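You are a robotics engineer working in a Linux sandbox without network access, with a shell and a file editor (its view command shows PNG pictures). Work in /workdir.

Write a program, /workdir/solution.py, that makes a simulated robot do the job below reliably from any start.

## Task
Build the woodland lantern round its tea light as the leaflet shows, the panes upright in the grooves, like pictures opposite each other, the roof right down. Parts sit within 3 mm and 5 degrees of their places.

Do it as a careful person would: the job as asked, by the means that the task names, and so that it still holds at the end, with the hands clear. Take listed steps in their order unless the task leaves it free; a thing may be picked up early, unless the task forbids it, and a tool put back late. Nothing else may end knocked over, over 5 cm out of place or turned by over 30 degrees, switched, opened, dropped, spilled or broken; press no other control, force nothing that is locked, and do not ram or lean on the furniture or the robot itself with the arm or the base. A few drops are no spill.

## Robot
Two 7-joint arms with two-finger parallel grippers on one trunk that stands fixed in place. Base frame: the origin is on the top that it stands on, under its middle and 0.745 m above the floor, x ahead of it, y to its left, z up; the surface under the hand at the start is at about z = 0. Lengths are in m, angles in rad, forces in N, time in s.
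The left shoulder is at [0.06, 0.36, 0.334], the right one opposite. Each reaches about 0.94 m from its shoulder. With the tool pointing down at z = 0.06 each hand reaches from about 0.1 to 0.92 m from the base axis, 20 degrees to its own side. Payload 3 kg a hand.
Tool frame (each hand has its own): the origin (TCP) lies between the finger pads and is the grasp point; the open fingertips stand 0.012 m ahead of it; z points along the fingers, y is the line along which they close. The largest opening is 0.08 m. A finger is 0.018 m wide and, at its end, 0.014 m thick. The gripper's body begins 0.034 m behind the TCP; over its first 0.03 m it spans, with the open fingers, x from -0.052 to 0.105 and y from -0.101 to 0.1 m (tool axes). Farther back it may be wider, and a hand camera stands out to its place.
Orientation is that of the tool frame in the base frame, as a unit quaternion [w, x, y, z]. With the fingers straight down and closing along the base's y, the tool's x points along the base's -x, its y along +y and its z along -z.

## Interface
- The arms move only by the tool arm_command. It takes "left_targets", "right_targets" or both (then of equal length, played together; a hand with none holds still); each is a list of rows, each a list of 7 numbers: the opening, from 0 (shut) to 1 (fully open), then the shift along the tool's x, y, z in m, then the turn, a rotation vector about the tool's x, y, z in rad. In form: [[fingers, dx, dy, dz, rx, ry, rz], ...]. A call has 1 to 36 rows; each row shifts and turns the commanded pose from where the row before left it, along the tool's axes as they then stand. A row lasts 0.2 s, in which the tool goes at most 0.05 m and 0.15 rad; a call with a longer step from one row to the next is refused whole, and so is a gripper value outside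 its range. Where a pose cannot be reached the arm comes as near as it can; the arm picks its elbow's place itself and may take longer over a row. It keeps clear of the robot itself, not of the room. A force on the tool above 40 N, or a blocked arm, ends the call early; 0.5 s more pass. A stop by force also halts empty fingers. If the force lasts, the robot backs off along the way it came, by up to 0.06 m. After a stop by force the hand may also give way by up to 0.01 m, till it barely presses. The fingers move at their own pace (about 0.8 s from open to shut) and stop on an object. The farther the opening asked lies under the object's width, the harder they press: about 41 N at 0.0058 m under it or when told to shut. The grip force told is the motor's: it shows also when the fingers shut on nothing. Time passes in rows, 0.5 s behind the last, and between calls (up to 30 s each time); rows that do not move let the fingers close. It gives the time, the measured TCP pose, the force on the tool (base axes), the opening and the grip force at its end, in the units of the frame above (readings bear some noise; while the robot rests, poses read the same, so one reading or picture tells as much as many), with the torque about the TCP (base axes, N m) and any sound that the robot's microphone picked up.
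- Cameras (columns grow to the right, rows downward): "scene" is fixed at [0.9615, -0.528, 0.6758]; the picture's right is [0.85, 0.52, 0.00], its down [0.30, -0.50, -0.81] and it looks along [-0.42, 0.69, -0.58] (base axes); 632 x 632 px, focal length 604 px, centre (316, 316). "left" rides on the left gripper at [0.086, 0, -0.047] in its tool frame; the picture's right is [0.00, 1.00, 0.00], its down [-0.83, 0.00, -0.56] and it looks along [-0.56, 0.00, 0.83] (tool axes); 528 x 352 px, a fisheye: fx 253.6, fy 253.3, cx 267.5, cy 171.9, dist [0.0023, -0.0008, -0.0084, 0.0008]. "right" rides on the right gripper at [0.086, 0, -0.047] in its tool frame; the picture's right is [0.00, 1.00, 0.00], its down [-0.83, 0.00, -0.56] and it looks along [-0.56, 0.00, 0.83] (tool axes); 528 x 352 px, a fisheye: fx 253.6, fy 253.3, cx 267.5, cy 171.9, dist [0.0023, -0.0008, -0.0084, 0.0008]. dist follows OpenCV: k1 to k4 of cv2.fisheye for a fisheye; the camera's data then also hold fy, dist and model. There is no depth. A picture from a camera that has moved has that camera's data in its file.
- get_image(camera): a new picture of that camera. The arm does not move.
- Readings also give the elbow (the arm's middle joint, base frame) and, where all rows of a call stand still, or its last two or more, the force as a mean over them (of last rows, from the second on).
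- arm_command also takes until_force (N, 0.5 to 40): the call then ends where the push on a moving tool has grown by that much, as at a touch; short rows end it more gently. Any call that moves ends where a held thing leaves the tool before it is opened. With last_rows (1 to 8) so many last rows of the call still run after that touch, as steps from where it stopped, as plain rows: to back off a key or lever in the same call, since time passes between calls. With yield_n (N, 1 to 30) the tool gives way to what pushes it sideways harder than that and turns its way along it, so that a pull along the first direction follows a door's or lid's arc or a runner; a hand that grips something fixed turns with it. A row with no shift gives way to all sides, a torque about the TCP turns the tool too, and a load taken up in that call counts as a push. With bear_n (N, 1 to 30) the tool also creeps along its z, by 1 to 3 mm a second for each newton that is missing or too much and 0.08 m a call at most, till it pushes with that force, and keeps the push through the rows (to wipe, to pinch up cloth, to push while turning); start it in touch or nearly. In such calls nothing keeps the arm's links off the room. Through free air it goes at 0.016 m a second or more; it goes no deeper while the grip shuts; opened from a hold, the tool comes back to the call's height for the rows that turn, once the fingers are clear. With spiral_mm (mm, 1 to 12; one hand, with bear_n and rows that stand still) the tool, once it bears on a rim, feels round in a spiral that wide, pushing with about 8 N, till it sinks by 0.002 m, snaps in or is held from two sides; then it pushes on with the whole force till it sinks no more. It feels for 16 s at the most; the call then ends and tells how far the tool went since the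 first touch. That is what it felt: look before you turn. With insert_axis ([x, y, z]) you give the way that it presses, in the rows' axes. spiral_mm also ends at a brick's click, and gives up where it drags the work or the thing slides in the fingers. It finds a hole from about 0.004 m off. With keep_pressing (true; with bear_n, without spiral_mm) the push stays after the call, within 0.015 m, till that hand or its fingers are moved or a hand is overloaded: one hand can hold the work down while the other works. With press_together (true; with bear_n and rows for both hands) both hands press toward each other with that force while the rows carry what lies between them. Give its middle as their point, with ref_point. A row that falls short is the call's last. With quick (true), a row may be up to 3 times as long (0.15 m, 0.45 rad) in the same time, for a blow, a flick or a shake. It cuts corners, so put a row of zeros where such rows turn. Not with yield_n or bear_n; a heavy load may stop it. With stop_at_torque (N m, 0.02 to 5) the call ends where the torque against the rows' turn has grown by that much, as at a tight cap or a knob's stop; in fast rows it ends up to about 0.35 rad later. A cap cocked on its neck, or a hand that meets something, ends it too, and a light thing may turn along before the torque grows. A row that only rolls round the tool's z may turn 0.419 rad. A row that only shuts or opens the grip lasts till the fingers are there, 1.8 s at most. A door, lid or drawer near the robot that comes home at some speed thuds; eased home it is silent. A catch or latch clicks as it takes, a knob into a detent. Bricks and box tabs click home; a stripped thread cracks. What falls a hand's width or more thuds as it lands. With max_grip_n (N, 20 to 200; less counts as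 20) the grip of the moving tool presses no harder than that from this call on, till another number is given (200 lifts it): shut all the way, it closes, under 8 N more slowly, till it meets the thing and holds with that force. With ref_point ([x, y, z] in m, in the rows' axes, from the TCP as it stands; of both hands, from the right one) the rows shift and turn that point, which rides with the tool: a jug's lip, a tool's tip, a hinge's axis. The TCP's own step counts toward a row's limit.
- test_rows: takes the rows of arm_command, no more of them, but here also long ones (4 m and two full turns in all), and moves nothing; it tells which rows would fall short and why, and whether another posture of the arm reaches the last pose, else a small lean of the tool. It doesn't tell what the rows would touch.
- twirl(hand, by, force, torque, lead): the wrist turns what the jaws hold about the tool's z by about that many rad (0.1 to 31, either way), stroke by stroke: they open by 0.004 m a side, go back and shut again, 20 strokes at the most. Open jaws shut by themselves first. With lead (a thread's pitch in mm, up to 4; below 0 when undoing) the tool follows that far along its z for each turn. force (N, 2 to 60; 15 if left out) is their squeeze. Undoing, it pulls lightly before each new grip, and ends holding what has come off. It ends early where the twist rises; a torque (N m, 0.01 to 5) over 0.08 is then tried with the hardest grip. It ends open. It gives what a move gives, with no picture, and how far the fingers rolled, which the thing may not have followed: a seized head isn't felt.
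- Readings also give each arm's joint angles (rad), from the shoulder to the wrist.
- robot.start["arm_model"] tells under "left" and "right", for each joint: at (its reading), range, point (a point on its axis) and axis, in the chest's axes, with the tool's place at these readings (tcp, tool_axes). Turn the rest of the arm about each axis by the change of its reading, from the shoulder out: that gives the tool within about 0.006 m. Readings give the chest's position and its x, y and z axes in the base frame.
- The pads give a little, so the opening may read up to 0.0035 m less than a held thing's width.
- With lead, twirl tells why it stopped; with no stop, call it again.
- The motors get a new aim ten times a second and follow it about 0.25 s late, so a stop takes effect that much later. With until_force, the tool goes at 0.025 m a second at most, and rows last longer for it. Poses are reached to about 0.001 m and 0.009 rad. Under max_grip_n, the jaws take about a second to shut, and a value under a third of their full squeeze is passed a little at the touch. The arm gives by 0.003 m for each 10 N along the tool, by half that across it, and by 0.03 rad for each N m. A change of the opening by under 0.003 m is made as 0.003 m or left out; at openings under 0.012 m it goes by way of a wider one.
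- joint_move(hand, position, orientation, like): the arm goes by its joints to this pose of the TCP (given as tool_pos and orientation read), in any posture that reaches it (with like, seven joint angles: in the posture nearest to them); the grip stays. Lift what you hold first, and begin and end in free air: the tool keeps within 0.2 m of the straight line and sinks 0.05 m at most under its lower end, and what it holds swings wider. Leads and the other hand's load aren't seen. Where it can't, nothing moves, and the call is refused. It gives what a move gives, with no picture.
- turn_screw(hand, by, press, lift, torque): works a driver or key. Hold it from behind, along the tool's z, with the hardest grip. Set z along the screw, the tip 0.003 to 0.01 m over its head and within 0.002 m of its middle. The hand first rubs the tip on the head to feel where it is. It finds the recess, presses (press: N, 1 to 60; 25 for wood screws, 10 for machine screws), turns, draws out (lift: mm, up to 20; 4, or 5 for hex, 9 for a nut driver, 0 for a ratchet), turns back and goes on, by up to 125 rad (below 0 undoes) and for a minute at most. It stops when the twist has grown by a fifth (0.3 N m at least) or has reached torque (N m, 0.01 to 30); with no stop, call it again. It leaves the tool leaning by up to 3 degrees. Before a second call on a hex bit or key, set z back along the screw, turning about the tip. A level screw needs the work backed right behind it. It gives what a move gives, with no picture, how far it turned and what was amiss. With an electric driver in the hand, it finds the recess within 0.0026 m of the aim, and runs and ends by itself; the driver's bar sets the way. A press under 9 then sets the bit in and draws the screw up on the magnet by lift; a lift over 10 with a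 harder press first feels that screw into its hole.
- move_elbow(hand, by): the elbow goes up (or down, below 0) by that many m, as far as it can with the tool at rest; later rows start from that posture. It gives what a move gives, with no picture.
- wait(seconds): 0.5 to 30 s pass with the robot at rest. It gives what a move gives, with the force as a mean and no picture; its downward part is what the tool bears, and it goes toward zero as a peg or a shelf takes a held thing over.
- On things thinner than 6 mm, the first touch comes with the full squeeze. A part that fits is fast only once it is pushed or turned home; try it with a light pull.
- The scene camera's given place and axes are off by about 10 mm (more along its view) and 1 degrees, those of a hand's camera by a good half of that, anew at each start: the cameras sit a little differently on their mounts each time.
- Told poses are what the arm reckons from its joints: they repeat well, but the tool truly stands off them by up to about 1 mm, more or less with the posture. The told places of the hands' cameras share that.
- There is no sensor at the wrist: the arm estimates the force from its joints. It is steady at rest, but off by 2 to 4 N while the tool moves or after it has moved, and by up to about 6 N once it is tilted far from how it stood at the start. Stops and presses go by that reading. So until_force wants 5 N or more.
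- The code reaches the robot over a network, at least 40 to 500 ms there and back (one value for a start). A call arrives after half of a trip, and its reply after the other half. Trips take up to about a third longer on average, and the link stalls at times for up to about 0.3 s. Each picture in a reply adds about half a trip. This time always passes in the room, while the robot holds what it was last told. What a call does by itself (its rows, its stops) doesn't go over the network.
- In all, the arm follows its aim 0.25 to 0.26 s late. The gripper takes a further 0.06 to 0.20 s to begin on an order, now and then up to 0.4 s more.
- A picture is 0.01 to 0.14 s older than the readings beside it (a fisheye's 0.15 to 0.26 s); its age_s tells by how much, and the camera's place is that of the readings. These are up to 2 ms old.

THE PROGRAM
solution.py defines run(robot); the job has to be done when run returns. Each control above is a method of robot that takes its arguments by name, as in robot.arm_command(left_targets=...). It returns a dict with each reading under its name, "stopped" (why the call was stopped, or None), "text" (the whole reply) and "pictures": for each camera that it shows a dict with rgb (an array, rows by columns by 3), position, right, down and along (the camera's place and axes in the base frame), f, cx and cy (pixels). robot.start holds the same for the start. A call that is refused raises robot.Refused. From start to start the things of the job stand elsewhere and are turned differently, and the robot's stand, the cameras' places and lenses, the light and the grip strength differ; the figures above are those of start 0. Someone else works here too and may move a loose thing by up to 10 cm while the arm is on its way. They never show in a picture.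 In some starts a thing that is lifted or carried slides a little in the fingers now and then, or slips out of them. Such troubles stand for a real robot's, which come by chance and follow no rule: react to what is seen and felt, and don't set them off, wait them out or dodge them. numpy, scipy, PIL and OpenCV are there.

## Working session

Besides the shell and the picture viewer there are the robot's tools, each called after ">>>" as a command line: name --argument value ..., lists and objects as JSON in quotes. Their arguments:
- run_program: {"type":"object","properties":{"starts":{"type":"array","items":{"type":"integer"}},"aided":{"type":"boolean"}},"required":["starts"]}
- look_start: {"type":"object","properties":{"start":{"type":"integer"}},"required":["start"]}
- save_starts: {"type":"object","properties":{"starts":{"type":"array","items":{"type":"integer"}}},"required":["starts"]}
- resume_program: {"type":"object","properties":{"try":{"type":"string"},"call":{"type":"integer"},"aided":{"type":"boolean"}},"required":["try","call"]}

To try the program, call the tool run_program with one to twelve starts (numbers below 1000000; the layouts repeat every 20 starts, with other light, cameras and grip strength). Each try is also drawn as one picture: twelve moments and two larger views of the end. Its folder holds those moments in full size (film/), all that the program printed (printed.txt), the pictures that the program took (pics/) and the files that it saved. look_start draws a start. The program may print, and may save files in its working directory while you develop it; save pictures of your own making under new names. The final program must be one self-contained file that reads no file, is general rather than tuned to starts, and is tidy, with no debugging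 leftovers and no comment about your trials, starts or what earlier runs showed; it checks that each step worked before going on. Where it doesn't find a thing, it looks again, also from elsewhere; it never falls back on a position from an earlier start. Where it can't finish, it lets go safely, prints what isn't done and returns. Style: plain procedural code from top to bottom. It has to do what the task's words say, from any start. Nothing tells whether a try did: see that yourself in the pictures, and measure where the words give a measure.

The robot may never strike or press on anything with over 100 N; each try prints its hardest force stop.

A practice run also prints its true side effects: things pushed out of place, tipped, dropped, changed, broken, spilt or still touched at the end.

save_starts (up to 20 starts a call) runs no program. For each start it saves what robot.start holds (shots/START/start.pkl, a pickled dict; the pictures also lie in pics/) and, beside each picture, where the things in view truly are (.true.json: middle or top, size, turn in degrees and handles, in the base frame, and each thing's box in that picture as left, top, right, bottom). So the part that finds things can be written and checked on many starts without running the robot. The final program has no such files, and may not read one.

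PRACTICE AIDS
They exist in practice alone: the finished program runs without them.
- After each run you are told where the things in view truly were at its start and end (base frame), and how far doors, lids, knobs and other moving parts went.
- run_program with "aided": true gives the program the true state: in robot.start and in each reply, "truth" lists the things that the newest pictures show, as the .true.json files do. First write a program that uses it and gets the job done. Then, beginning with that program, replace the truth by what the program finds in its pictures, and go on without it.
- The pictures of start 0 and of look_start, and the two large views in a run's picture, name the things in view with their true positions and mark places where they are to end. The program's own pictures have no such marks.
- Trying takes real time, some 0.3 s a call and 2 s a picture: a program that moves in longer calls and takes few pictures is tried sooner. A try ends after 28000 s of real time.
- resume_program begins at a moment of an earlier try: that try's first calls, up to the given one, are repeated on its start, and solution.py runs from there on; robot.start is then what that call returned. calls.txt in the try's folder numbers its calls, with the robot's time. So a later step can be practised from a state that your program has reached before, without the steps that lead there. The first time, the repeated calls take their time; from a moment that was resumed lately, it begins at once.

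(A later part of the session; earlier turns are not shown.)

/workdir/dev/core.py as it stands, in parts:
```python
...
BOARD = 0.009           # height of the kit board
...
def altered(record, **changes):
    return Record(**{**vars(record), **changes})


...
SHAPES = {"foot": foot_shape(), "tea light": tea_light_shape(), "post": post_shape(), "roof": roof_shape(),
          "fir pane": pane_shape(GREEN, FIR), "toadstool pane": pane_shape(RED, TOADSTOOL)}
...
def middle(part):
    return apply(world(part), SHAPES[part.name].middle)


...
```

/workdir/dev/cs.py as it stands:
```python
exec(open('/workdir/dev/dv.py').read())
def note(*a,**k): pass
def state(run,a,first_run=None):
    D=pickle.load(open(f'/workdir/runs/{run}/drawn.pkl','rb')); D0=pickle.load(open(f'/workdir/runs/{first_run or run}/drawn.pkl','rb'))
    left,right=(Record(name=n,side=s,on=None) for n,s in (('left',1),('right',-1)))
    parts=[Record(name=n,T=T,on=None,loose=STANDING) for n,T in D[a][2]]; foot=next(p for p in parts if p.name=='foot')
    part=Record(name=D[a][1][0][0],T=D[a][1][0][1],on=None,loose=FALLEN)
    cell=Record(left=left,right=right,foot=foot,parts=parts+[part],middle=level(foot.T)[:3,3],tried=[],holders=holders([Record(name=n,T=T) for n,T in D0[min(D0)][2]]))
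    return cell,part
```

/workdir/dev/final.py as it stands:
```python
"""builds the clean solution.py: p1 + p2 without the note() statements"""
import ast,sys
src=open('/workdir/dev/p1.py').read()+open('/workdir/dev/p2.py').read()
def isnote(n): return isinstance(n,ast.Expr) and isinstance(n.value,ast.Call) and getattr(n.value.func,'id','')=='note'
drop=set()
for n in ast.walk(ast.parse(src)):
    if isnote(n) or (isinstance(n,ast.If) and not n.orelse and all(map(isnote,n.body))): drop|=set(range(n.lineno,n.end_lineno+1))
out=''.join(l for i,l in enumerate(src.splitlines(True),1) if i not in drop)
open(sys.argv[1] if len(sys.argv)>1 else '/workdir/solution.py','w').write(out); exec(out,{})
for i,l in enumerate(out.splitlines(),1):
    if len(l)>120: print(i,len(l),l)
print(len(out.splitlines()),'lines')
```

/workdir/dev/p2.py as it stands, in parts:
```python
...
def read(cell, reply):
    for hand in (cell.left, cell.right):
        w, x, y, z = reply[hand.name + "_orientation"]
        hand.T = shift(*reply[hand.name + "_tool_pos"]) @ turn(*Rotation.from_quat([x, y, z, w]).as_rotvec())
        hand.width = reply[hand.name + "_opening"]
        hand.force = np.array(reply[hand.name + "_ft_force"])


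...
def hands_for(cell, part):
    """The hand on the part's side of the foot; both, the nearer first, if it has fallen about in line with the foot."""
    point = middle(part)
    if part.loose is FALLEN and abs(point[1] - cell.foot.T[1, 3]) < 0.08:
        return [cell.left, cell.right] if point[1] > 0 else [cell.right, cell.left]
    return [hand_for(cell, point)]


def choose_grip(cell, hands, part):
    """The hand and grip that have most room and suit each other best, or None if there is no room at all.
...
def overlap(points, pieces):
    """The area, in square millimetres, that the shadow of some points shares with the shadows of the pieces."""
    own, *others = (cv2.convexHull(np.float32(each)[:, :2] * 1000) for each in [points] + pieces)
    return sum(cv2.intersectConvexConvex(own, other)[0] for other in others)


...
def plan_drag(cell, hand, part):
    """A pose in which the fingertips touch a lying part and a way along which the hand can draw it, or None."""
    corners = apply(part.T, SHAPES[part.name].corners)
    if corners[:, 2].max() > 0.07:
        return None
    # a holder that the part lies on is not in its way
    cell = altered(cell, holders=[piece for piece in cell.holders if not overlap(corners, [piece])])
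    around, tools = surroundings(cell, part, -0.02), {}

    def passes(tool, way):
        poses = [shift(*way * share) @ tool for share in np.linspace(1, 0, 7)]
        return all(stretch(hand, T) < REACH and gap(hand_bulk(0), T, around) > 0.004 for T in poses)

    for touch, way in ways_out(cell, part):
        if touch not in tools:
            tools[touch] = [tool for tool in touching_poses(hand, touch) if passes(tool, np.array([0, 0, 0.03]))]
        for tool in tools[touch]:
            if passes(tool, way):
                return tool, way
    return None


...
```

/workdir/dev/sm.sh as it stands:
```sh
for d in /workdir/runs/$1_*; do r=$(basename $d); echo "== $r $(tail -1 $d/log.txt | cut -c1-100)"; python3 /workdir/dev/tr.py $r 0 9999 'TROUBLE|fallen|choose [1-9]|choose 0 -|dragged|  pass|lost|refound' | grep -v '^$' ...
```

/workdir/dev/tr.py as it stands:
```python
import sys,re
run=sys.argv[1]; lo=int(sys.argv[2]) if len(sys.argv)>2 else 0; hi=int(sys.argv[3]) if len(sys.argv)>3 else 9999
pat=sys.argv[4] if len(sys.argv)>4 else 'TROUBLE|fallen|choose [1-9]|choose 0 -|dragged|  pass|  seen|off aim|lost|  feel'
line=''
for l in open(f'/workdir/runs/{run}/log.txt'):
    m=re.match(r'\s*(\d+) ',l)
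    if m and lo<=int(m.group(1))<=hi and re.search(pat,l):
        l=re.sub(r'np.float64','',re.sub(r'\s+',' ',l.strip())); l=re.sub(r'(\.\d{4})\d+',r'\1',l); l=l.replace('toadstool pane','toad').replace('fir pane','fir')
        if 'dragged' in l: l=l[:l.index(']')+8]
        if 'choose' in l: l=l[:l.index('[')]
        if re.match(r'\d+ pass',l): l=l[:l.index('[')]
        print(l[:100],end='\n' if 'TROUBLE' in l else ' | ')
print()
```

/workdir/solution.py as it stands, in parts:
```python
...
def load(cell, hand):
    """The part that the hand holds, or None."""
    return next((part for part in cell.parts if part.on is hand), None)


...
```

>>> run_program --starts '[145,151,152,153]' --aided true

```text
start 145: the program ran to its end; ended at 1990 s after 848 calls; force stops 3, the hardest at 40 N; side effects: none; picture: runs/043_start145/film.png
truly, at the start (base frame, m): electric tea light middle [0.695, 0.136, 0.028], turned -99.0 degrees; grooved post middle [0.46, 0.096, 0.059], turned 90.0 degrees; grooved post middle [0.46, 0.142, 0.059], turned 90.0 degrees; grooved post middle [0.46, 0.188, 0.059], turned 90.0 degrees; grooved post middle [0.46, 0.234, 0.059], turned 90.0 degrees; fir pane middle [0.465, -0.215, 0.05], turned 90.0 degrees; toadstool pane middle [0.465, -0.32, 0.05], turned 90.0 degrees; toadstool pane middle [0.56, -0.215, 0.05], turned 90.0 degrees; fir pane middle [0.56, -0.32, 0.05], turned 90.0 degrees; lantern roof middle [0.576, 0.208, 0.036], turned -91.0 degrees; lantern leaflet middle [0.297, -0.173, 0.133], turned 91.0 degrees; lantern foot middle [0.54, -0.05, 0.019], turned 90.0 degrees; lantern kit board middle [0.575, -0.05, 0.012], turned 90.0 degrees
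truly, at the end (base frame, m): electric tea light middle [0.568, -0.063, 0.041], turned -91.0 degrees; grooved post middle [0.531, -0.105, 0.065], turned -176.0 degrees; grooved post middle [0.525, -0.025, 0.065], turned -176.0 degrees; grooved post middle [0.611, -0.1, 0.065], turned -176.0 degrees; grooved post middle [0.605, -0.02, 0.065], turned 94.0 degrees; fir pane middle [0.456, -0.217, 0.01], turned -177.0 degrees; toadstool pane middle [0.608, -0.328, 0.05], turned 94.0 degrees; toadstool pane middle [0.597, -0.226, 0.05], turned 94.0 degrees; fir pane middle [0.528, -0.065, 0.07], turned 94.0 degrees; lantern roof middle [0.582, 0.143, 0.036], turned -86.0 degrees; lantern leaflet middle [0.297, -0.173, 0.133], turned 91.0 degrees; lantern foot middle [0.568, -0.062, 0.019], turned 94.0 degrees; lantern kit board middle [0.603, -0.061, 0.012], turned 94.0 degrees
845   rest left [0.1 -0. -0.4 -1.8 -1.7 -2.2] [0.4 -0.2 -0.1 2.3 0. 1.2 0.3] None
847   rest right [0.5 0.1 -0.1 0. -1.7 0. ] [0. -0.2 0. 2.4 0. 1.2 0. ] None
 calls 848 cpu 491

start 151: the program ran to its end; ended at 1575 s after 782 calls; force stops 0; side effects: none; picture: runs/043_start151/film.png
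truly, at the start (base frame, m): electric tea light middle [0.62, 0.121, 0.028], turned 134.0 degrees; grooved post middle [0.46, 0.146, 0.059], turned 90.0 degrees; grooved post middle [0.46, 0.192, 0.059], turned 90.0 degrees; grooved post middle [0.46, 0.238, 0.059], turned 90.0 degrees; grooved post middle [0.46, 0.284, 0.059], turned 90.0 degrees; fir pane middle [0.465, -0.165, 0.05], turned 90.0 degrees; toadstool pane middle [0.465, -0.27, 0.05], turned 90.0 degrees; toadstool pane middle [0.56, -0.165, 0.05], turned 90.0 degrees; fir pane middle [0.56, -0.27, 0.05], turned 90.0 degrees; lantern roof middle [0.596, 0.268, 0.036], turned 131.0 degrees; lantern foot middle [0.54, 0.0, 0.019], turned 90.0 degrees; lantern kit board middle [0.575, 0.0, 0.012], turned 90.0 degrees; lantern leaflet middle [0.28, -0.007, 0.133], turned 86.0 degrees
truly, at the end (base frame, m): electric tea light middle [0.541, -0.001, 0.041], turned 137.0 degrees; grooved post middle [0.501, -0.041, 0.065], turned -180.0 degrees; grooved post middle [0.5, 0.039, 0.065], turned -179.0 degrees; grooved post middle [0.581, -0.04, 0.065], turned -179.0 degrees; grooved post middle [0.58, 0.04, 0.065], turned 91.0 degrees; fir pane middle [0.482, -0.009, 0.044], turned 176.0 degrees; toadstool pane middle [0.465, -0.27, 0.05], turned 90.0 degrees; toadstool pane middle [0.56, -0.165, 0.05], turned 90.0 degrees; fir pane middle [0.501, -0.001, 0.07], turned 91.0 degrees; lantern roof middle [0.596, 0.268, 0.036], turned 131.0 degrees; lantern foot middle [0.54, -0.001, 0.019], turned 91.0 degrees; lantern leaflet middle [0.28, -0.007, 0.133], turned 86.0 degrees; lantern kit board middle [0.575, 0.0, 0.012], turned 90.0 degrees
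779   rest left [-0.1 0.1 0.1 0. 2.3 0. ] [0.1 -0.2 0.1 2.3 0.1 1.2 0.2] None
781   rest right [-0.1 -0.3 -0.1 -1.8 0.3 -2.2] [0.3 -0.2 -0.1 2.3 0. 1.2 0.2] None
 calls 782 cpu 371

start 152: the program ran to its end; ended at 765 s after 461 calls; force stops 0; side effects: none; picture: runs/043_start152/film.png
truly, at the start (base frame, m): electric tea light middle [0.689, 0.149, 0.028], turned 36.0 degrees; grooved post middle [0.46, 0.146, 0.059], turned 90.0 degrees; grooved post middle [0.46, 0.192, 0.059], turned 90.0 degrees; grooved post middle [0.46, 0.238, 0.059], turned 90.0 degrees; grooved post middle [0.46, 0.284, 0.059], turned 90.0 degrees; fir pane middle [0.465, -0.165, 0.05], turned 90.0 degrees; toadstool pane middle [0.465, -0.27, 0.05], turned 90.0 degrees; toadstool pane middle [0.56, -0.165, 0.05], turned 90.0 degrees; fir pane middle [0.56, -0.27, 0.05], turned 90.0 degrees; lantern roof middle [0.595, 0.272, 0.036], turned 124.0 degrees; lantern foot middle [0.54, 0.0, 0.019], turned 90.0 degrees; lantern kit board middle [0.575, 0.0, 0.012], turned 90.0 degrees; lantern leaflet middle [0.293, -0.017, 0.133], turned 90.0 degrees
truly, at the end (base frame, m): grooved post middle [0.499, -0.04, 0.065], turned -180.0 degrees; grooved post middle [0.499, 0.04, 0.065], turned -180.0 degrees; grooved post middle [0.579, -0.039, 0.065], turned -180.0 degrees; grooved post middle [0.579, 0.04, 0.065], turned 90.0 degrees; fir pane middle [0.5, 0.0, 0.07], turned 90.0 degrees; toadstool pane middle [0.539, 0.04, 0.07], turned 0.0 degrees; toadstool pane middle [0.54, -0.04, 0.07], turned -179.0 degrees; fir pane middle [0.579, 0.0, 0.07], turned -90.0 degrees; lantern roof middle [0.539, -0.001, 0.135], turned -180.0 degrees; lantern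 leaflet middle [0.293, -0.017, 0.133], turned 90.0 degrees; lantern foot middle [0.539, 0.0, 0.019], turned 90.0 degrees; lantern kit board middle [0.575, 0.0, 0.012], turned 90.0 degrees
458   gauge [0.94 1. 0.78 0.5 ] seat [-0.1 -0.2 -0.2 -0.5 2.3 -6.9]
The lantern is built.
 calls 460 cpu 104

start 153: the program ran to its end; ended at 1098 s after 623 calls; force stops 0; side effects: none; picture: runs/043_start153/film.png
truly, at the start (base frame, m): electric tea light middle [0.688, -0.01, 0.028], turned -147.0 degrees; grooved post middle [0.46, 0.046, 0.059], turned 90.0 degrees; grooved post middle [0.46, 0.092, 0.059], turned 90.0 degrees; grooved post middle [0.46, 0.138, 0.059], turned 90.0 degrees; grooved post middle [0.46, 0.184, 0.059], turned 90.0 degrees; fir pane middle [0.465, -0.265, 0.05], turned 90.0 degrees; toadstool pane middle [0.465, -0.37, 0.05], turned 90.0 degrees; toadstool pane middle [0.56, -0.265, 0.05], turned 90.0 degrees; fir pane middle [0.56, -0.37, 0.05], turned 90.0 degrees; lantern roof middle [0.619, 0.176, 0.036], turned -164.0 degrees; lantern foot middle [0.54, -0.1, 0.019], turned 90.0 degrees; lantern leaflet middle [0.279, -0.112, 0.133], turned 85.0 degrees; lantern kit board middle [0.575, -0.1, 0.012], turned 90.0 degrees
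truly, at the end (base frame, m): grooved post middle [0.499, -0.139, 0.065], turned -180.0 degrees; grooved post middle [0.499, -0.059, 0.065], turned -180.0 degrees; grooved post middle [0.579, -0.139, 0.065], turned 180.0 degrees; grooved post middle [0.579, -0.059, 0.065], turned 90.0 degrees; fir pane middle [0.499, -0.099, 0.07], turned 90.0 degrees; toadstool pane middle [0.539, -0.059, 0.07], turned 0.0 degrees; toadstool pane middle [0.539, -0.139, 0.07], turned 0.0 degrees; fir pane middle [0.58, -0.099, 0.07], turned 90.0 degrees; lantern roof middle [0.54, -0.1, 0.135], turned -90.0 degrees; lantern foot middle [0.539, -0.099, 0.019], turned 90.0 degrees; lantern leaflet middle [0.279, -0.112, 0.133], turned 85.0 degrees; lantern kit board middle [0.575, -0.1, 0.012], turned 90.0 degrees
621   gauge [0.86 1. 0.77 0.51] seat [0.1 -0. -0.1 -3.5 3.2 1.1]
The lantern is built.
 calls 623 cpu 175
```

```bash
cd /workdir; cp dev/final_v2.py solution.py; sh dev/sm.sh 043 2600; python3 - <<'E'
import pickle,numpy as np
for run in ('043_start145','043_start152'):
  L=pickle.load(open(f'/workdir/runs/{run}/log.pkl','rb')); print(run)
  for i,(k,kw,r) in enumerate(L):
    if 'max_grip_n' in kw:
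        h=[a for a in kw if 'targ' in a][0][:-8]; print(i,kw['max_grip_n'],r[h+'_opening'],r[h+'_grasp_force'],L[i+1][2][h+'_opening'],L[i+1][2][h+'_grasp_force'],end=' | ')
  print()
E
```

```text
== 043_start145 847   rest right [0.5 0.1 -0.1 0. -1.7 0. ] [0. -0.2 0. 2.4 0. 1.2 0. ] None
174 !inj 232 !it is not where it was seen 262 fir 0.82 [426 -207 14. ] tilt 90|272 !noroom 304 toad 0.71 [562 -318 51. ] tilt 5|313 dragged [27 -11 -3] 0 1 No|313 !noroom 343 refound [13. -0 -0 -5. 0 -37]|343 fir 0.83 [454 -215 12] tilt 90|343 toad 0.64 [585 -217 50] tilt 6|343 toad 0.65 [589 -319 51] tilt 4|352 dragged [-21 21 -6] 0 1 No|352 !noroom 382 fir 0.83 [439 -204 11] tilt 91|391 dragged [30. 0. -6] 0 1 st|391 !noroom 421 fir 0.82 [441. -205. 11.] tilt 89|430 dragged [30. 0. -4] 0 1 st|430 !noroom 460 fir 0.83 [442 -210 11] tilt 89|460 toad 0.62 [586. -325 51] tilt 7|469 dragged [30. 0. -5] 0 1 st|469 !noroom 499 fir 0.79 [442 -210 11. ] tilt 90|508 dragged [30. 0. -5] 0 1 No|508 !noroom 538 fir 0.79 [454 -216 10] tilt 90|538 toad 0.64 [607 -329 50] tilt 1|538 !noroom 568 fir 0.77 [454 -217 11] tilt 90|568 !noroom 598 fir 0 [454 -217. 11] tilt 90|598 !noroom 628 fir 0 [454 -217 11] tilt 91|628 !noroom 658 fir 0.81 [454 -217. 11] tilt 91|658 !noroom 688 fir 0.81 [455 -216 10. ] tilt 89|688 !noroom 718 fir 0.81 [454 -217 11] tilt 90|718 !noroom 748 fir 0.84 [454 -216 9] tilt 91|748 !noroom 778 fir 0.82 [454 -217. 10] tilt 90|778 !noroom 808 fir 0.79 [455 -217 9] tilt 90|808 !noroom 838 fir 0 [454 -217. 11] tilt 90|838 !noroom 

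== 043_start151 781   rest right [-0.1 -0.3 -0.1 -1.8 0.3 -2.2] [0.3 -0.2 -0.1 2.3 0. 1.2 0.2] None
173 !inj 203 fir 0.89 [482. -9. 44] tilt 90|232 !noroom 262 fir 0 [482 -9 44] tilt 92|262 !noroom 292 fir 0.81 [482. -10. 44.] tilt 90|292 !noroom 322 fir 0.76 [482 -9 44] tilt 90|322 !noroom 352 fir 0.77 [482 -9 44] tilt 90|352 !noroom 382 fir 0.65 [482 -10 43] tilt 89|382 !noroom 412 fir 0.81 [481 -10 45] tilt 90|412 !noroom 442 fir 0.78 [482 -9 44] tilt 90|442 !noroom 472 fir 0.78 [482 -9 44] tilt 90|472 !noroom 502 fir 0.51 [481 -9 45] tilt 90|502 !noroom 532 fir 0.83 [482 -10 43] tilt 90|532 !noroom 562 fir 0.82 [482 -9 44] tilt 90|562 !noroom 592 fir 0.83 [482 -9 44] tilt 90|592 !noroom 622 fir 0.61 [481 -9 44] tilt 88|622 !noroom 652 fir 0.81 [482 -10 43] tilt 90|652 !noroom 682 fir 0.74 [482 -9 44] tilt 90|682 !noroom 712 fir 0.83 [482 -9 44] tilt 90|712 !noroom 742 fir 0.57 [481 -9 41] tilt 88|742 !noroom 772 fir 0.84 [482 -10 44. ] tilt 90|772 !noroom 

== 043_start152 The lantern is built.
204 !inj 234 fir 0.91 [700 -35 10] tilt 90|234 choose 60 5 right |254 pass 0.0063 |308 !inj 338 toad 0.93 [603 -153 16] tilt 98|338 choose 48 3 right |357 pass 0.0145 | 

== 043_start153 The lantern is built.
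95 !SLIP 240 !inj 270 fir 0.94 [611 -257 10] tilt 90|279 dragged [70 -70 0] 0 4 No|280 dragged [70 -70 0] 1 4 No|281 dragged [70 -70 0] 2 4 No|282 dragged [70 -70 0] 3 4 No|282 !noroom 312 fir 0.94 [659. -306 10] tilt 90|312 choose 91 5 right |330 !SETDOWN 362 fir 0.81 [664 -409 11] tilt 90|362 choose 60 5 right |364 !it is not where it was seen 394 fir 0.83 [637 -329 9] tilt 91|394 choose 60 -1 right |411 pass 0.0063 |414 !SLIP 444 fir 0.92 [641 -292 10] tilt 91|444 choose 60 1 right |461 pass 0.0058 |565 !it slipped from the fingers 

043_start145
39 20 0.0366 17.8 0.0366 18.1 | 64 200 0.0158 23.0 0.0158 22.8 | 89 200 0.0158 23.5 0.0158 24.0 | 117 200 0.0158 24.0 0.0158 24.3 | 145 200 0.0158 23.6 0.0158 23.9 | 171 200 0.003 24.3 0.003 24.6 | 209 200 0.003 23.6 0.003 23.7 | 270 200 0.003 24.5 0.003 24.4 | 
043_start152
38 20 0.0359 21.2 0.0359 21.3 | 66 200 0.0159 36.0 0.0159 35.7 | 94 200 0.0159 34.9 0.0159 34.6 | 122 200 0.0159 35.9 0.0159 35.9 | 150 200 0.0159 35.4 0.0159 35.3 | 176 200 0.003 36.4 0.003 35.6 | 201 200 0.003 36.0 0.003 35.7 | 252 20 0.0707 21.4 0.0707 20.9 | 274 200 0.003 36.1 0.003 35.5 | 305 200 0.003 36.1 0.003 35.6 | 355 20 0.071 21.7 0.071 21.0 | 377 200 0.003 36.0 0.003 36.0 | 411 200 0.003 35.5 0.003 36.5 | 437 200 0.0208 36.1 0.0208 36.4 | 
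```

View /workdir/runs/043_start145/film.png

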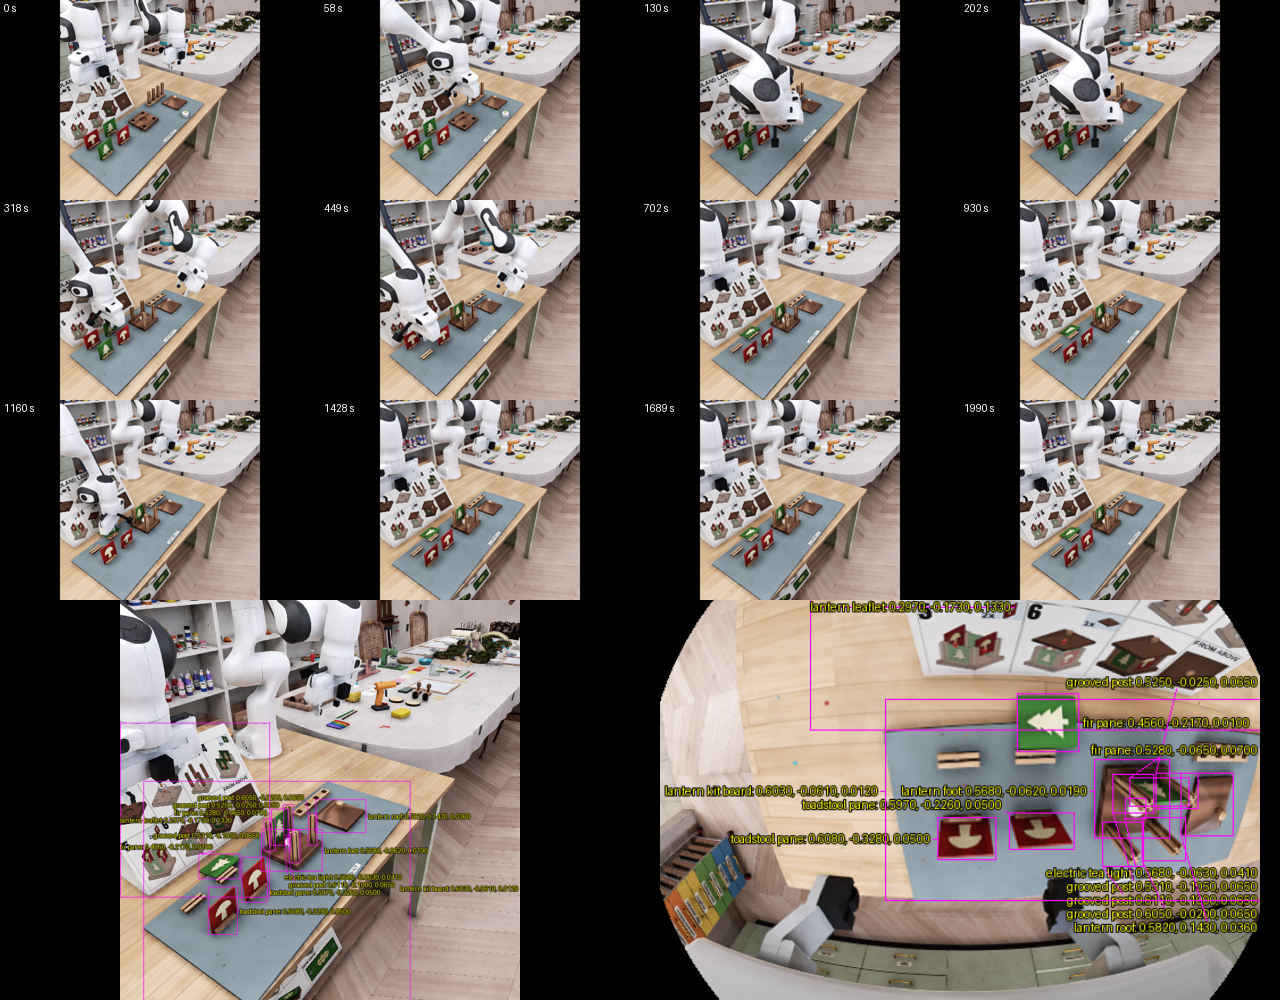

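View /workdir/runs/043_start151/film.png

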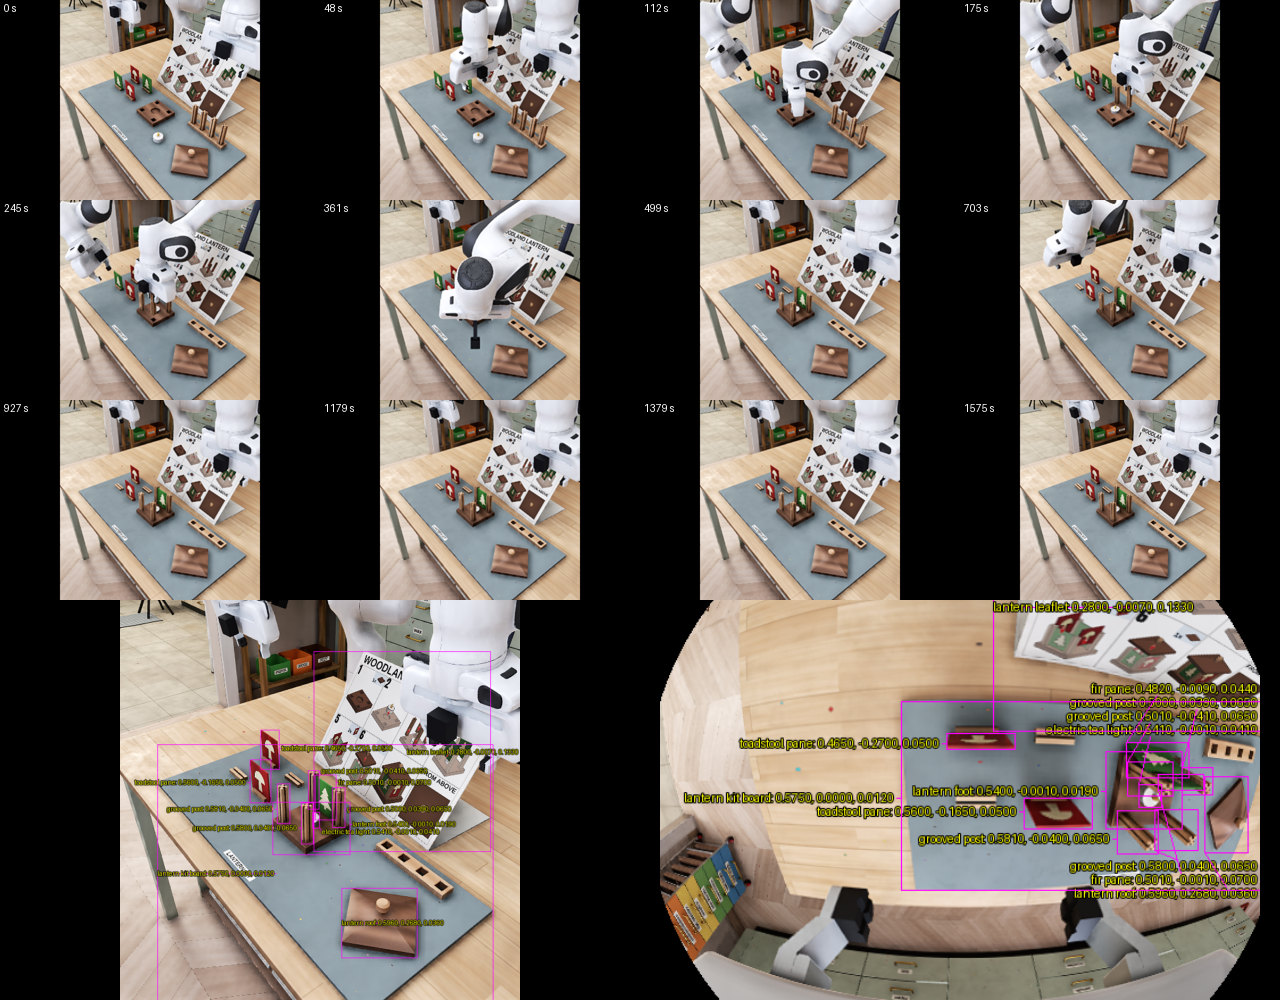

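```bash
cd /workdir; python3 - <<'E'
import pickle,numpy as np,glob,re
np.set_printoptions(precision=3,suppress=True,linewidth=200)
for d in sorted(glob.glob('/workdir/runs/04[1-3]_*')):
    L=pickle.load(open(d+'/log.pkl','rb')); out=[]
    def board(r):
        f=[t for t in r.get('truth',[]) if 'board' in t['name']]
        return np.array(f[0]['centre'][:2]) if f else None
    for i,(k,kw,r) in enumerate(L):
        if 'bear_n' in kw:
            h=[a for a in kw if 'targ' in a][0][:-8]; a,b=board(L[i-1][2]),board(r)
            rows=np.array(kw[h+'_targets']); moved=abs(rows[:,1:4]).sum()>1e-6
            f=np.array(r[h+'_ft_force']); mv=round(np.linalg.norm(a-b)*1e3) if a is not None and b is not None else '?'
            out.append(('' if moved else '\n   ')+f"{i}:{np.linalg.norm(f[:2]):.0f}/{f[2]:.0f}N,{mv}mm"+('STOP' if r['stopped'] else ''))
    if out: print(d[-12:],' '.join(out))
E
python3 - <<'E'
import pickle
L=pickle.load(open('/workdir/runs/043_start145/log.pkl','rb'))
for i in (312,390,429): print(i,L[i][2]['text'][:900],'\n')
E
```

```text
041_start143 
   416:2/6N,0mm 417:6/8N,0mm 418:4/5N,0mm 419:5/4N,0mm 420:3/3N,0mm 421:3/5N,0mm 422:5/7N,0mm 423:4/7N,0mm 424:4/7N,0mm
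041_start146 
   435:2/6N,0mm 436:5/6N,0mm 437:7/5N,0mm
041_start150 
   656:2/6N,0mm 657:4/7N,0mm 658:1/3N,0mm 
   696:2/5N,0mm 697:1/7N,0mm 698:2/7N,0mm 
   829:3/7N,0mm 830:2/4N,0mm
041_start158 
   541:2/5N,0mm 542:3/6N,0mm 543:3/5N,0mm 544:3/5N,0mm 545:4/7N,0mm 546:4/6N,0mm 547:2/5N,0mm
042_start146 
   450:2/6N,0mm 451:1/-1N,0mm 452:4/5N,0mm 453:4/7N,0mm 454:3/6N,0mm
042_start148 
   487:1/6N,0mm 488:1/3N,0mm 489:7/10N,0mm 
   527:1/5N,0mm 528:2/6N,0mm 529:2/3N,0mm 530:2/7N,0mm 531:2/5N,0mm 532:2/5N,0mm 533:0/6N,0mm
042_start150 
   313:1/6N,0mm 314:3/5N,0mm 
   399:2/6N,0mm 400:1/7N,0mm 
   438:1/5N,0mm 439:1/5N,1mm 
   753:1/6N,0mm 754:3/8N,0mm 755:2/4N,0mm 756:3/2N,0mmSTOP
043_start145 
   311:1/7N,0mm 312:13/18N,17mm 
   350:1/6N,0mm 351:1/1N,0mm 
   389:1/7N,0mm 390:2/2N,0mmSTOP 
   428:1/5N,0mm 429:5/1N,4mmSTOP 
   467:1/4N,0mm 468:2/2N,0mmSTOP 
   506:1/7N,0mm 507:5/5N,7mm
043_start153 
   277:3/6N,0mm 278:4/7N,0mm 279:4/4N,0mm 280:7/6N,0mm 281:5/8N,0mm
312 clock: 644.7
left_tool_pos: [0.4799, 0.223, 0.3099]
left_orientation: [-0.099, 0.0, 0.995, 0.001]
left_ft_force: [0.2, -1.5, -0.5]
left_ft_torque: [0.25, -0.14, -0.03]
left_opening: 0.0799
left_grasp_force: 0.0
left_joint angles: [0.38, -0.183, -0.084, 2.302, 0.045, 1.213, 0.279]
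left_elbow: [0.0841, 0.358, 0.66]
right_tool_pos: [0.4509, -0.2148, 0.0294]
right_orientation: [-0.25, -0.003, 0.968, 0.0]
right_ft_force: [-10.1, 8.7, 17.6]
right_ft_torque: [0.13, 0.32, -0.05]
right_opening: 0.0
right_grasp_force: 16.9
right_joint angles: [0.178, 0.473, 0.122, 2.293, 0.115, 0.867, 0.197]
right_elbow: [0.2719, -0.312, 0.578]
right joints allow a turn about the tool's z of: [2.443, -4.538]
chest position: [-0.0, 0.0001, 0.334]
chest axes: [[1.0, 0.0, 0.0003], [0.0, 1.0, -0.0001], [-0.0003, 0.0001, 1.0]] 

390 clock: 849.6
left_tool_pos: [0.48, 0.2232, 0.3101]
left_orientation: [-0.101, -0.001, 0.995, 0.0]
left_ft_force: [-0.1, -0.9, 0.4]
left_ft_torque: [0.19, -0.23, -0.07]
left_opening: 0.0799
left_grasp_force: 0.0
left_joint angles: [0.391, -0.182, -0.094, 2.3, 0.045, 1.216, 0.281]
left_elbow: [0.0851, 0.3579, 0.66]
right_tool_pos: [0.4574, -0.1812, 0.0242]
right_orientation: [-0.002, 0.981, 0.194, 0.0]
right_ft_force: [2.0, 0.8, 1.5]
right_ft_torque: [0.17, 0.28, -0.01]
right_opening: 0.0
right_grasp_force: 0.1
right_joint angles: [0.335, 0.396, 0.063, 2.566, -0.117, 0.182, -3.025]
right_elbow: [0.2449, -0.2899, 0.594]
right joints allow a turn about the tool's z of: [6.109, -1.396]
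chest position: [0.0001, 0.0001, 0.334]
chest axes: [[1.0, 0.0, 0.0], [0.0, 1.0, 0.0], [0.0, 0.0, 1.0]]
stops so far: 1, the hardest at 40 N
stopped in row 3 (right hand): the force on the tool passed its limit 

429 clock: 950.4
left_tool_pos: [0.4799, 0.2232, 0.3097]
left_orientation: [-0.099, 0.0, 0.995, 0.0]
left_ft_force: [0.3, -1.3, 0.2]
left_ft_torque: [0.2, -0.04, 0.1]
left_opening: 0.0799
left_grasp_force: 0.0
left_joint angles: [0.428, -0.185, -0.131, 2.304, 0.037, 1.21, 0.286]
left_elbow: [0.0849, 0.3601, 0.6601]
right_tool_pos: [0.4699, -0.1794, 0.0241]
right_orientation: [0.0, 0.981, 0.196, -0.001]
right_ft_force: [-0.9, 4.9, 1.4]
right_ft_torque: [0.17, 0.29, 0.03]
right_opening: 0.0092
right_grasp_force: 0.0
right_joint angles: [0.344, 0.412, 0.051, 2.527, -0.099, 0.206, -3.047]
right_elbow: [0.2489, -0.2879, 0.5912]
right joints allow a turn about the tool's z of: [6.109, -1.396]
chest position: [0.0001, 0.0001, 0.334]
chest axes: [[1.0, 0.0, 0.0], [0.0, 1.0, 0.0], [0.0, 0.0, 1.0]]
stops so far: 2, the hardest at 40 N
stopped in row 6 (right hand): the force on the tool passed its lim 
```

```bash
cd /workdir; python3 - <<'E'
s=open('dev/p2.py').read()
a='''    # a holder that the part lies on is not in its way
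    cell = altered(cell, holders=[piece for piece in cell.holders if not overlap(corners, [piece])])
'''
b='''    if corners[:, 2].mean() > BOARD + SHAPES[part.name].corners[:, 1].max() + 0.003:
        # a holder that the part lies on is not in its way
        cell = altered(cell, holders=[piece for piece in cell.holders if not overlap(corners, [piece])])
'''
assert s.count(a)==1
open('dev/p2.py','w').write(s.replace(a,b))
E
cat > dev/t18.py <<'E'
exec(open('/workdir/dev/cs.py').read())
import re
def st(run,a):
    D=pickle.load(open(f'/workdir/runs/{run}/drawn.pkl','rb'))
    return D
for run,calls in (('043_start145',(262,343,382,421,499,538)),('042_start150',(306,392,431,746)),('041_start143',(409,)),('041_start158',(534,)),('043_start153',(270,)),('041_start146',(428,)),('041_start144',(215,)),('043_start151',(203,262))):
    for a in calls:
        cell,part=state(run,a)
        t=time.time(); hands=hands_for(cell,part); c=choose_grip(cell,hands,part); p=plan_drag(cell,hands[0],part)
        print(run,a,part.name,(middle(part)-cell.middle)*1e3,'grip' if c else '-',p and (p[1]*1e3).round(), round(time.time()-t,1))
E
python3 dev/t18.py
```

```text
043_start145 262 fir pane [-113.323 -157.422    4.998] - None 2.3
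043_start145 343 toadstool pane [  32.049 -267.623   42.759] grip None 0.2
043_start145 382 fir pane [-118.157 -152.614    2.165] - None 1.7
043_start145 421 fir pane [-116.603 -152.823    1.955] - None 2.0
043_start145 499 fir pane [-117.132 -152.288    1.95 ] - None 2.0
043_start145 538 toadstool pane [  39.79  -267.148   41.239] grip None 0.2
042_start150 306 toadstool pane [ -36.639 -111.565    1.038] - [ 11. -28.   0.] 1.6
042_start150 392 toadstool pane [ -29.226 -117.265    1.076] - [ 11. -28.   1.] 1.7
042_start150 431 toadstool pane [ -27.894 -118.754    1.155] - [-11. -28.   0.] 1.7
042_start150 746 toadstool pane [  45.094 -121.89     7.659] grip [ 106. -106.   -6.] 1.9
041_start143 409 toadstool pane [ -23.603 -183.662    6.758] grip [185. -77.  -5.] 2.5
041_start158 534 toadstool pane [  43.973 -135.868    9.185] grip [ 106. -106.   -8.] 1.9
043_start153 270 fir pane [  72.472 -157.601    1.459] - [ 71. -71.   0.] 2.0
041_start146 428 toadstool pane [ -18.192 -100.879   11.967] - [ -0. -60.  -5.] 2.0
041_start144 215 fir pane [-103.437  -29.179    1.962] - None 1.1
043_start151 203 fir pane [-57.036  -8.001  35.28 ] - None 0.2
043_start151 262 fir pane [-56.928  -8.073  35.206] - None 0.2
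```

```bash
cd /workdir; python3 dev/final.py && cp solution.py dev/final_v3.py; diff dev/final_v2.py solution.py; grep -n "note(\|pickle\|open(\|truth" solution.py; python3 -m pyflakes solution.py 2>&1 | head
```

```text
1502 lines
95a96
> OTHER_ARM = spread(1.5, 1.5, 1.5, 3, 3, 3)      # how far one arm's reckoning may differ from the other's
562a564,567
> GIVE = 0.0003       # how far the arm gives along the tool for each newton
> REACH = 0.76        # how far the wrist can get from its shoulder with the elbow still high
> 
> 
586a592,596
> def stretch(hand, tool):
>     """How far the wrist has to be from its shoulder."""
>     return norm(backed(tool, 0.21)[:3, 3] - (0.06, hand.side * 0.36, 0.334))
> 
> 
588c598
<     """How far the hand is turned and leant from the way that suits it best."""
---
>     """How far the hand is turned, leant and stretched from the way that suits it best."""
590c600
<     return abs(yaw + hand.side * 0.6) + 5 * (about_x ** 2 + about_y ** 2)
---
>     return abs(yaw + hand.side * 0.6) + 5 * (about_x ** 2 + about_y ** 2) + 50 * max(0, stretch(hand, tool) - 0.68)
653a664,679
> def advance(cell, hand, length, stride, force):
>     """Goes ahead along the tool till it meets something with that force, and tells whether it did.
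> 
>     The arm's own stop can miss a touch, so the force is also read after each stride.
>     """
>     count, idle = int(np.ceil(length / stride)), hand.force
>     for _ in range(count):
>         if move(cell, hand, [backed(hand.aim, -length / count)], until_force=force):
>             return True
>         push = (idle - hand.force) @ hand.T[:3, 2]
>         if push > force:
>             move(cell, hand, [backed(hand.aim, GIVE * (push - 1))])
>             return True
>     return False
> 
> 
910a937
> BITE = 0.01         # how far under a part's width the jaws are told to shut: a grip that misses sweeps nothing along
960,961c987,1003
< def choose_grip(cell, hand, part):
<     """The grip that leaves the hand most room and suits it best, or None if there is no room at all."""
---
> def hand_for(cell, point):
>     return cell.left if point[1] > cell.foot.T[1, 3] else cell.right
> 
> 
> def hands_for(cell, part):
>     """The hand on the part's side of the foot; both, the nearer first, if it has fallen about in line with the foot."""
>     point = middle(part)
>     if part.loose is FALLEN and abs(point[1] - cell.foot.T[1, 3]) < 0.08:
>         return [cell.left, cell.right] if point[1] > 0 else [cell.right, cell.left]
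>     return [hand_for(cell, point)]
> 
> 
> def choose_grip(cell, hands, part):
>     """The hand and grip that have most room and suit each other best, or None if there is no room at all.
> 
>     A part that has fallen is not gripped again where that has failed.
>     """
974c1016,1017
<             if room > -0.002:
---
>             failures = sum(norm(tool[:3, 3] - place) < 0.01 for place in cell.tried)
>             if room > -0.002 and (first or not failures):
976,978c1019,1021
<                 failures = sum(norm(tool[:3, 3] - place) < 0.01 for place in cell.tried)
<                 merit = min(room, 0.008) / 0.002 - awkwardness(hand, tool) / (1 if first else 2) - detour - 4 * failures
<                 options.append((merit, T, way))
---
>                 merit = min(room, 0.008) / 0.002 - detour - 4 * failures
>                 options += [(merit - awkwardness(hand, tool) / (1 if first else 2), T, hand, way)
>                             for hand in hands if first or stretch(hand, tool) < REACH]
981,982c1024,1025
<     _, part.T, way = max(options, key=lambda option: option[0])
<     return way
---
>     _, part.T, hand, way = max(options, key=lambda option: option[0])
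>     return hand, way
992,994c1035,1038
<     view = look(cell, hand)
<     fit([view], [part], cell.parts, [(part, part.T, part.loose)], (6, 4, 3, 2, 1.5))
<     if support([view], part, cell.parts) < 0.4:
---
>     views = [look(cell, each) for each in (hand, part.on) if each]
>     free = [(part, part.T, part.loose)] + [(view, view.told, OTHER_ARM) for view in views[1:]]
>     fit(views, [part], cell.parts, free, (6, 4, 3, 2, 1.5))
>     if max(support([view], part, cell.parts) for view in views) < 0.4:
998c1042
<     if move(cell, hand, [backed(grasp, way.feel / 2)], until_force=10):
---
>     if advance(cell, hand, 0.035 - way.feel / 2, 0.004 if part.loose is FALLEN else 0.04, 10):
1000,1002c1044,1045
<     if way.feel:
<         move(cell, hand, [backed(grasp, -way.feel)], pace=0.001, until_force=5)
<     move(cell, hand, [hand.aim], 0, max_grip_n=way.squeeze)
---
>     advance(cell, hand, 1.5 * way.feel, 0.0015, 5)
>     move(cell, hand, [hand.aim], max(0, way.width - BITE), max_grip_n=way.squeeze)
1146,1147c1189,1191
<     # a holder that the part lies on is not in its way
<     cell = altered(cell, holders=[piece for piece in cell.holders if not overlap(corners, [piece])])
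---
>     if corners[:, 2].mean() > BOARD + SHAPES[part.name].corners[:, 1].max() + 0.003:
>         # a holder that the part lies on is not in its way
>         cell = altered(cell, holders=[piece for piece in cell.holders if not overlap(corners, [piece])])
1151c1195,1196
<         return all(gap(hand_bulk(0), shift(*way * share) @ tool, around) > 0.004 for share in np.linspace(1, 0, 7))
---
>         poses = [shift(*way * share) @ tool for share in np.linspace(1, 0, 7)]
>         return all(stretch(hand, T) < REACH and gap(hand_bulk(0), T, around) > 0.004 for T in poses)
1176,1179d1220
< def hand_for(cell, point):
<     return cell.left if point[1] > cell.foot.T[1, 3] else cell.right
< 
< 
1192,1193c1233,1234
< def in_the_way(cell, hand, part):
<     """The nearest movable part and its new place, if the hand could get at the fallen part without those."""
---
> def in_the_way(cell, hands, part):
>     """The nearest movable part and its new place, if a hand could get at the fallen part without those."""
1196c1237
<     if moves and (choose_grip(bare, hand, part) or plan_drag(bare, hand, part)):
---
>     if moves and (choose_grip(bare, hands, part) or plan_drag(bare, hands[0], part)):
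1203d1243
<     hand = hand_for(cell, place[:3, 3])
1205,1206c1245,1247
<     way = choose_grip(cell, hand, part)
<     if way:
---
>     choice = choose_grip(cell, [hand_for(cell, place[:3, 3])], part)
>     if choice:
>         hand, way = choice
1211c1252
< def make_room(cell, hand, part):
---
> def make_room(cell, hands, part):
1213,1214c1254,1255
<     plan = plan_drag(cell, hand, part)
<     obstacle = None if plan else in_the_way(cell, hand, part)
---
>     plan = plan_drag(cell, hands[0], part)
>     obstacle = None if plan else in_the_way(cell, hands, part)
1220c1261
<         drag(cell, hand, part, *plan)
---
>         drag(cell, hands[0], part, *plan)
1258c1299
<     free = [(foot, level(foot.T), spread(3, 3, 0.7, 2, 2, 20)), (side, side.told, spread(1.5, 1.5, 1.5, 3, 3, 3))]
---
>     free = [(foot, level(foot.T), spread(3, 3, 0.7, 2, 2, 20)), (side, side.told, OTHER_ARM)]
1380,1383c1421,1425
<         hand = hand_for(cell, middle(part))
<         cell.current, other, way = part, partner(cell, hand), choose_grip(cell, hand, part)
<         if way:
<             apart = part.loose is STANDING and abs(place(part)[1]) > 0.1
---
>         cell.current, hands = part, hands_for(cell, part)
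>         choice = choose_grip(cell, hands, part)
>         if choice:
>             hand, way = choice
>             other, apart = partner(cell, hand), part.loose is STANDING and abs(place(part)[1]) > 0.1
1387c1429
<         if make_room(cell, hand, part):
---
>         if make_room(cell, hands, part):
1388a1431
>     cell.tried.clear()
1426c1469
<     for nudge in 4 * [(0, 0, 0), (0, 0, 0), (0.1, -0.04, 0.01), (0, -0.12, 0.04)]:
---
>     for nudge in 5 * [(0, 0, 0), (0, 0, 0), (0.1, -0.04, 0.01), (0, -0.12, 0.04)]:
python3.13: No module named pyflakes
```

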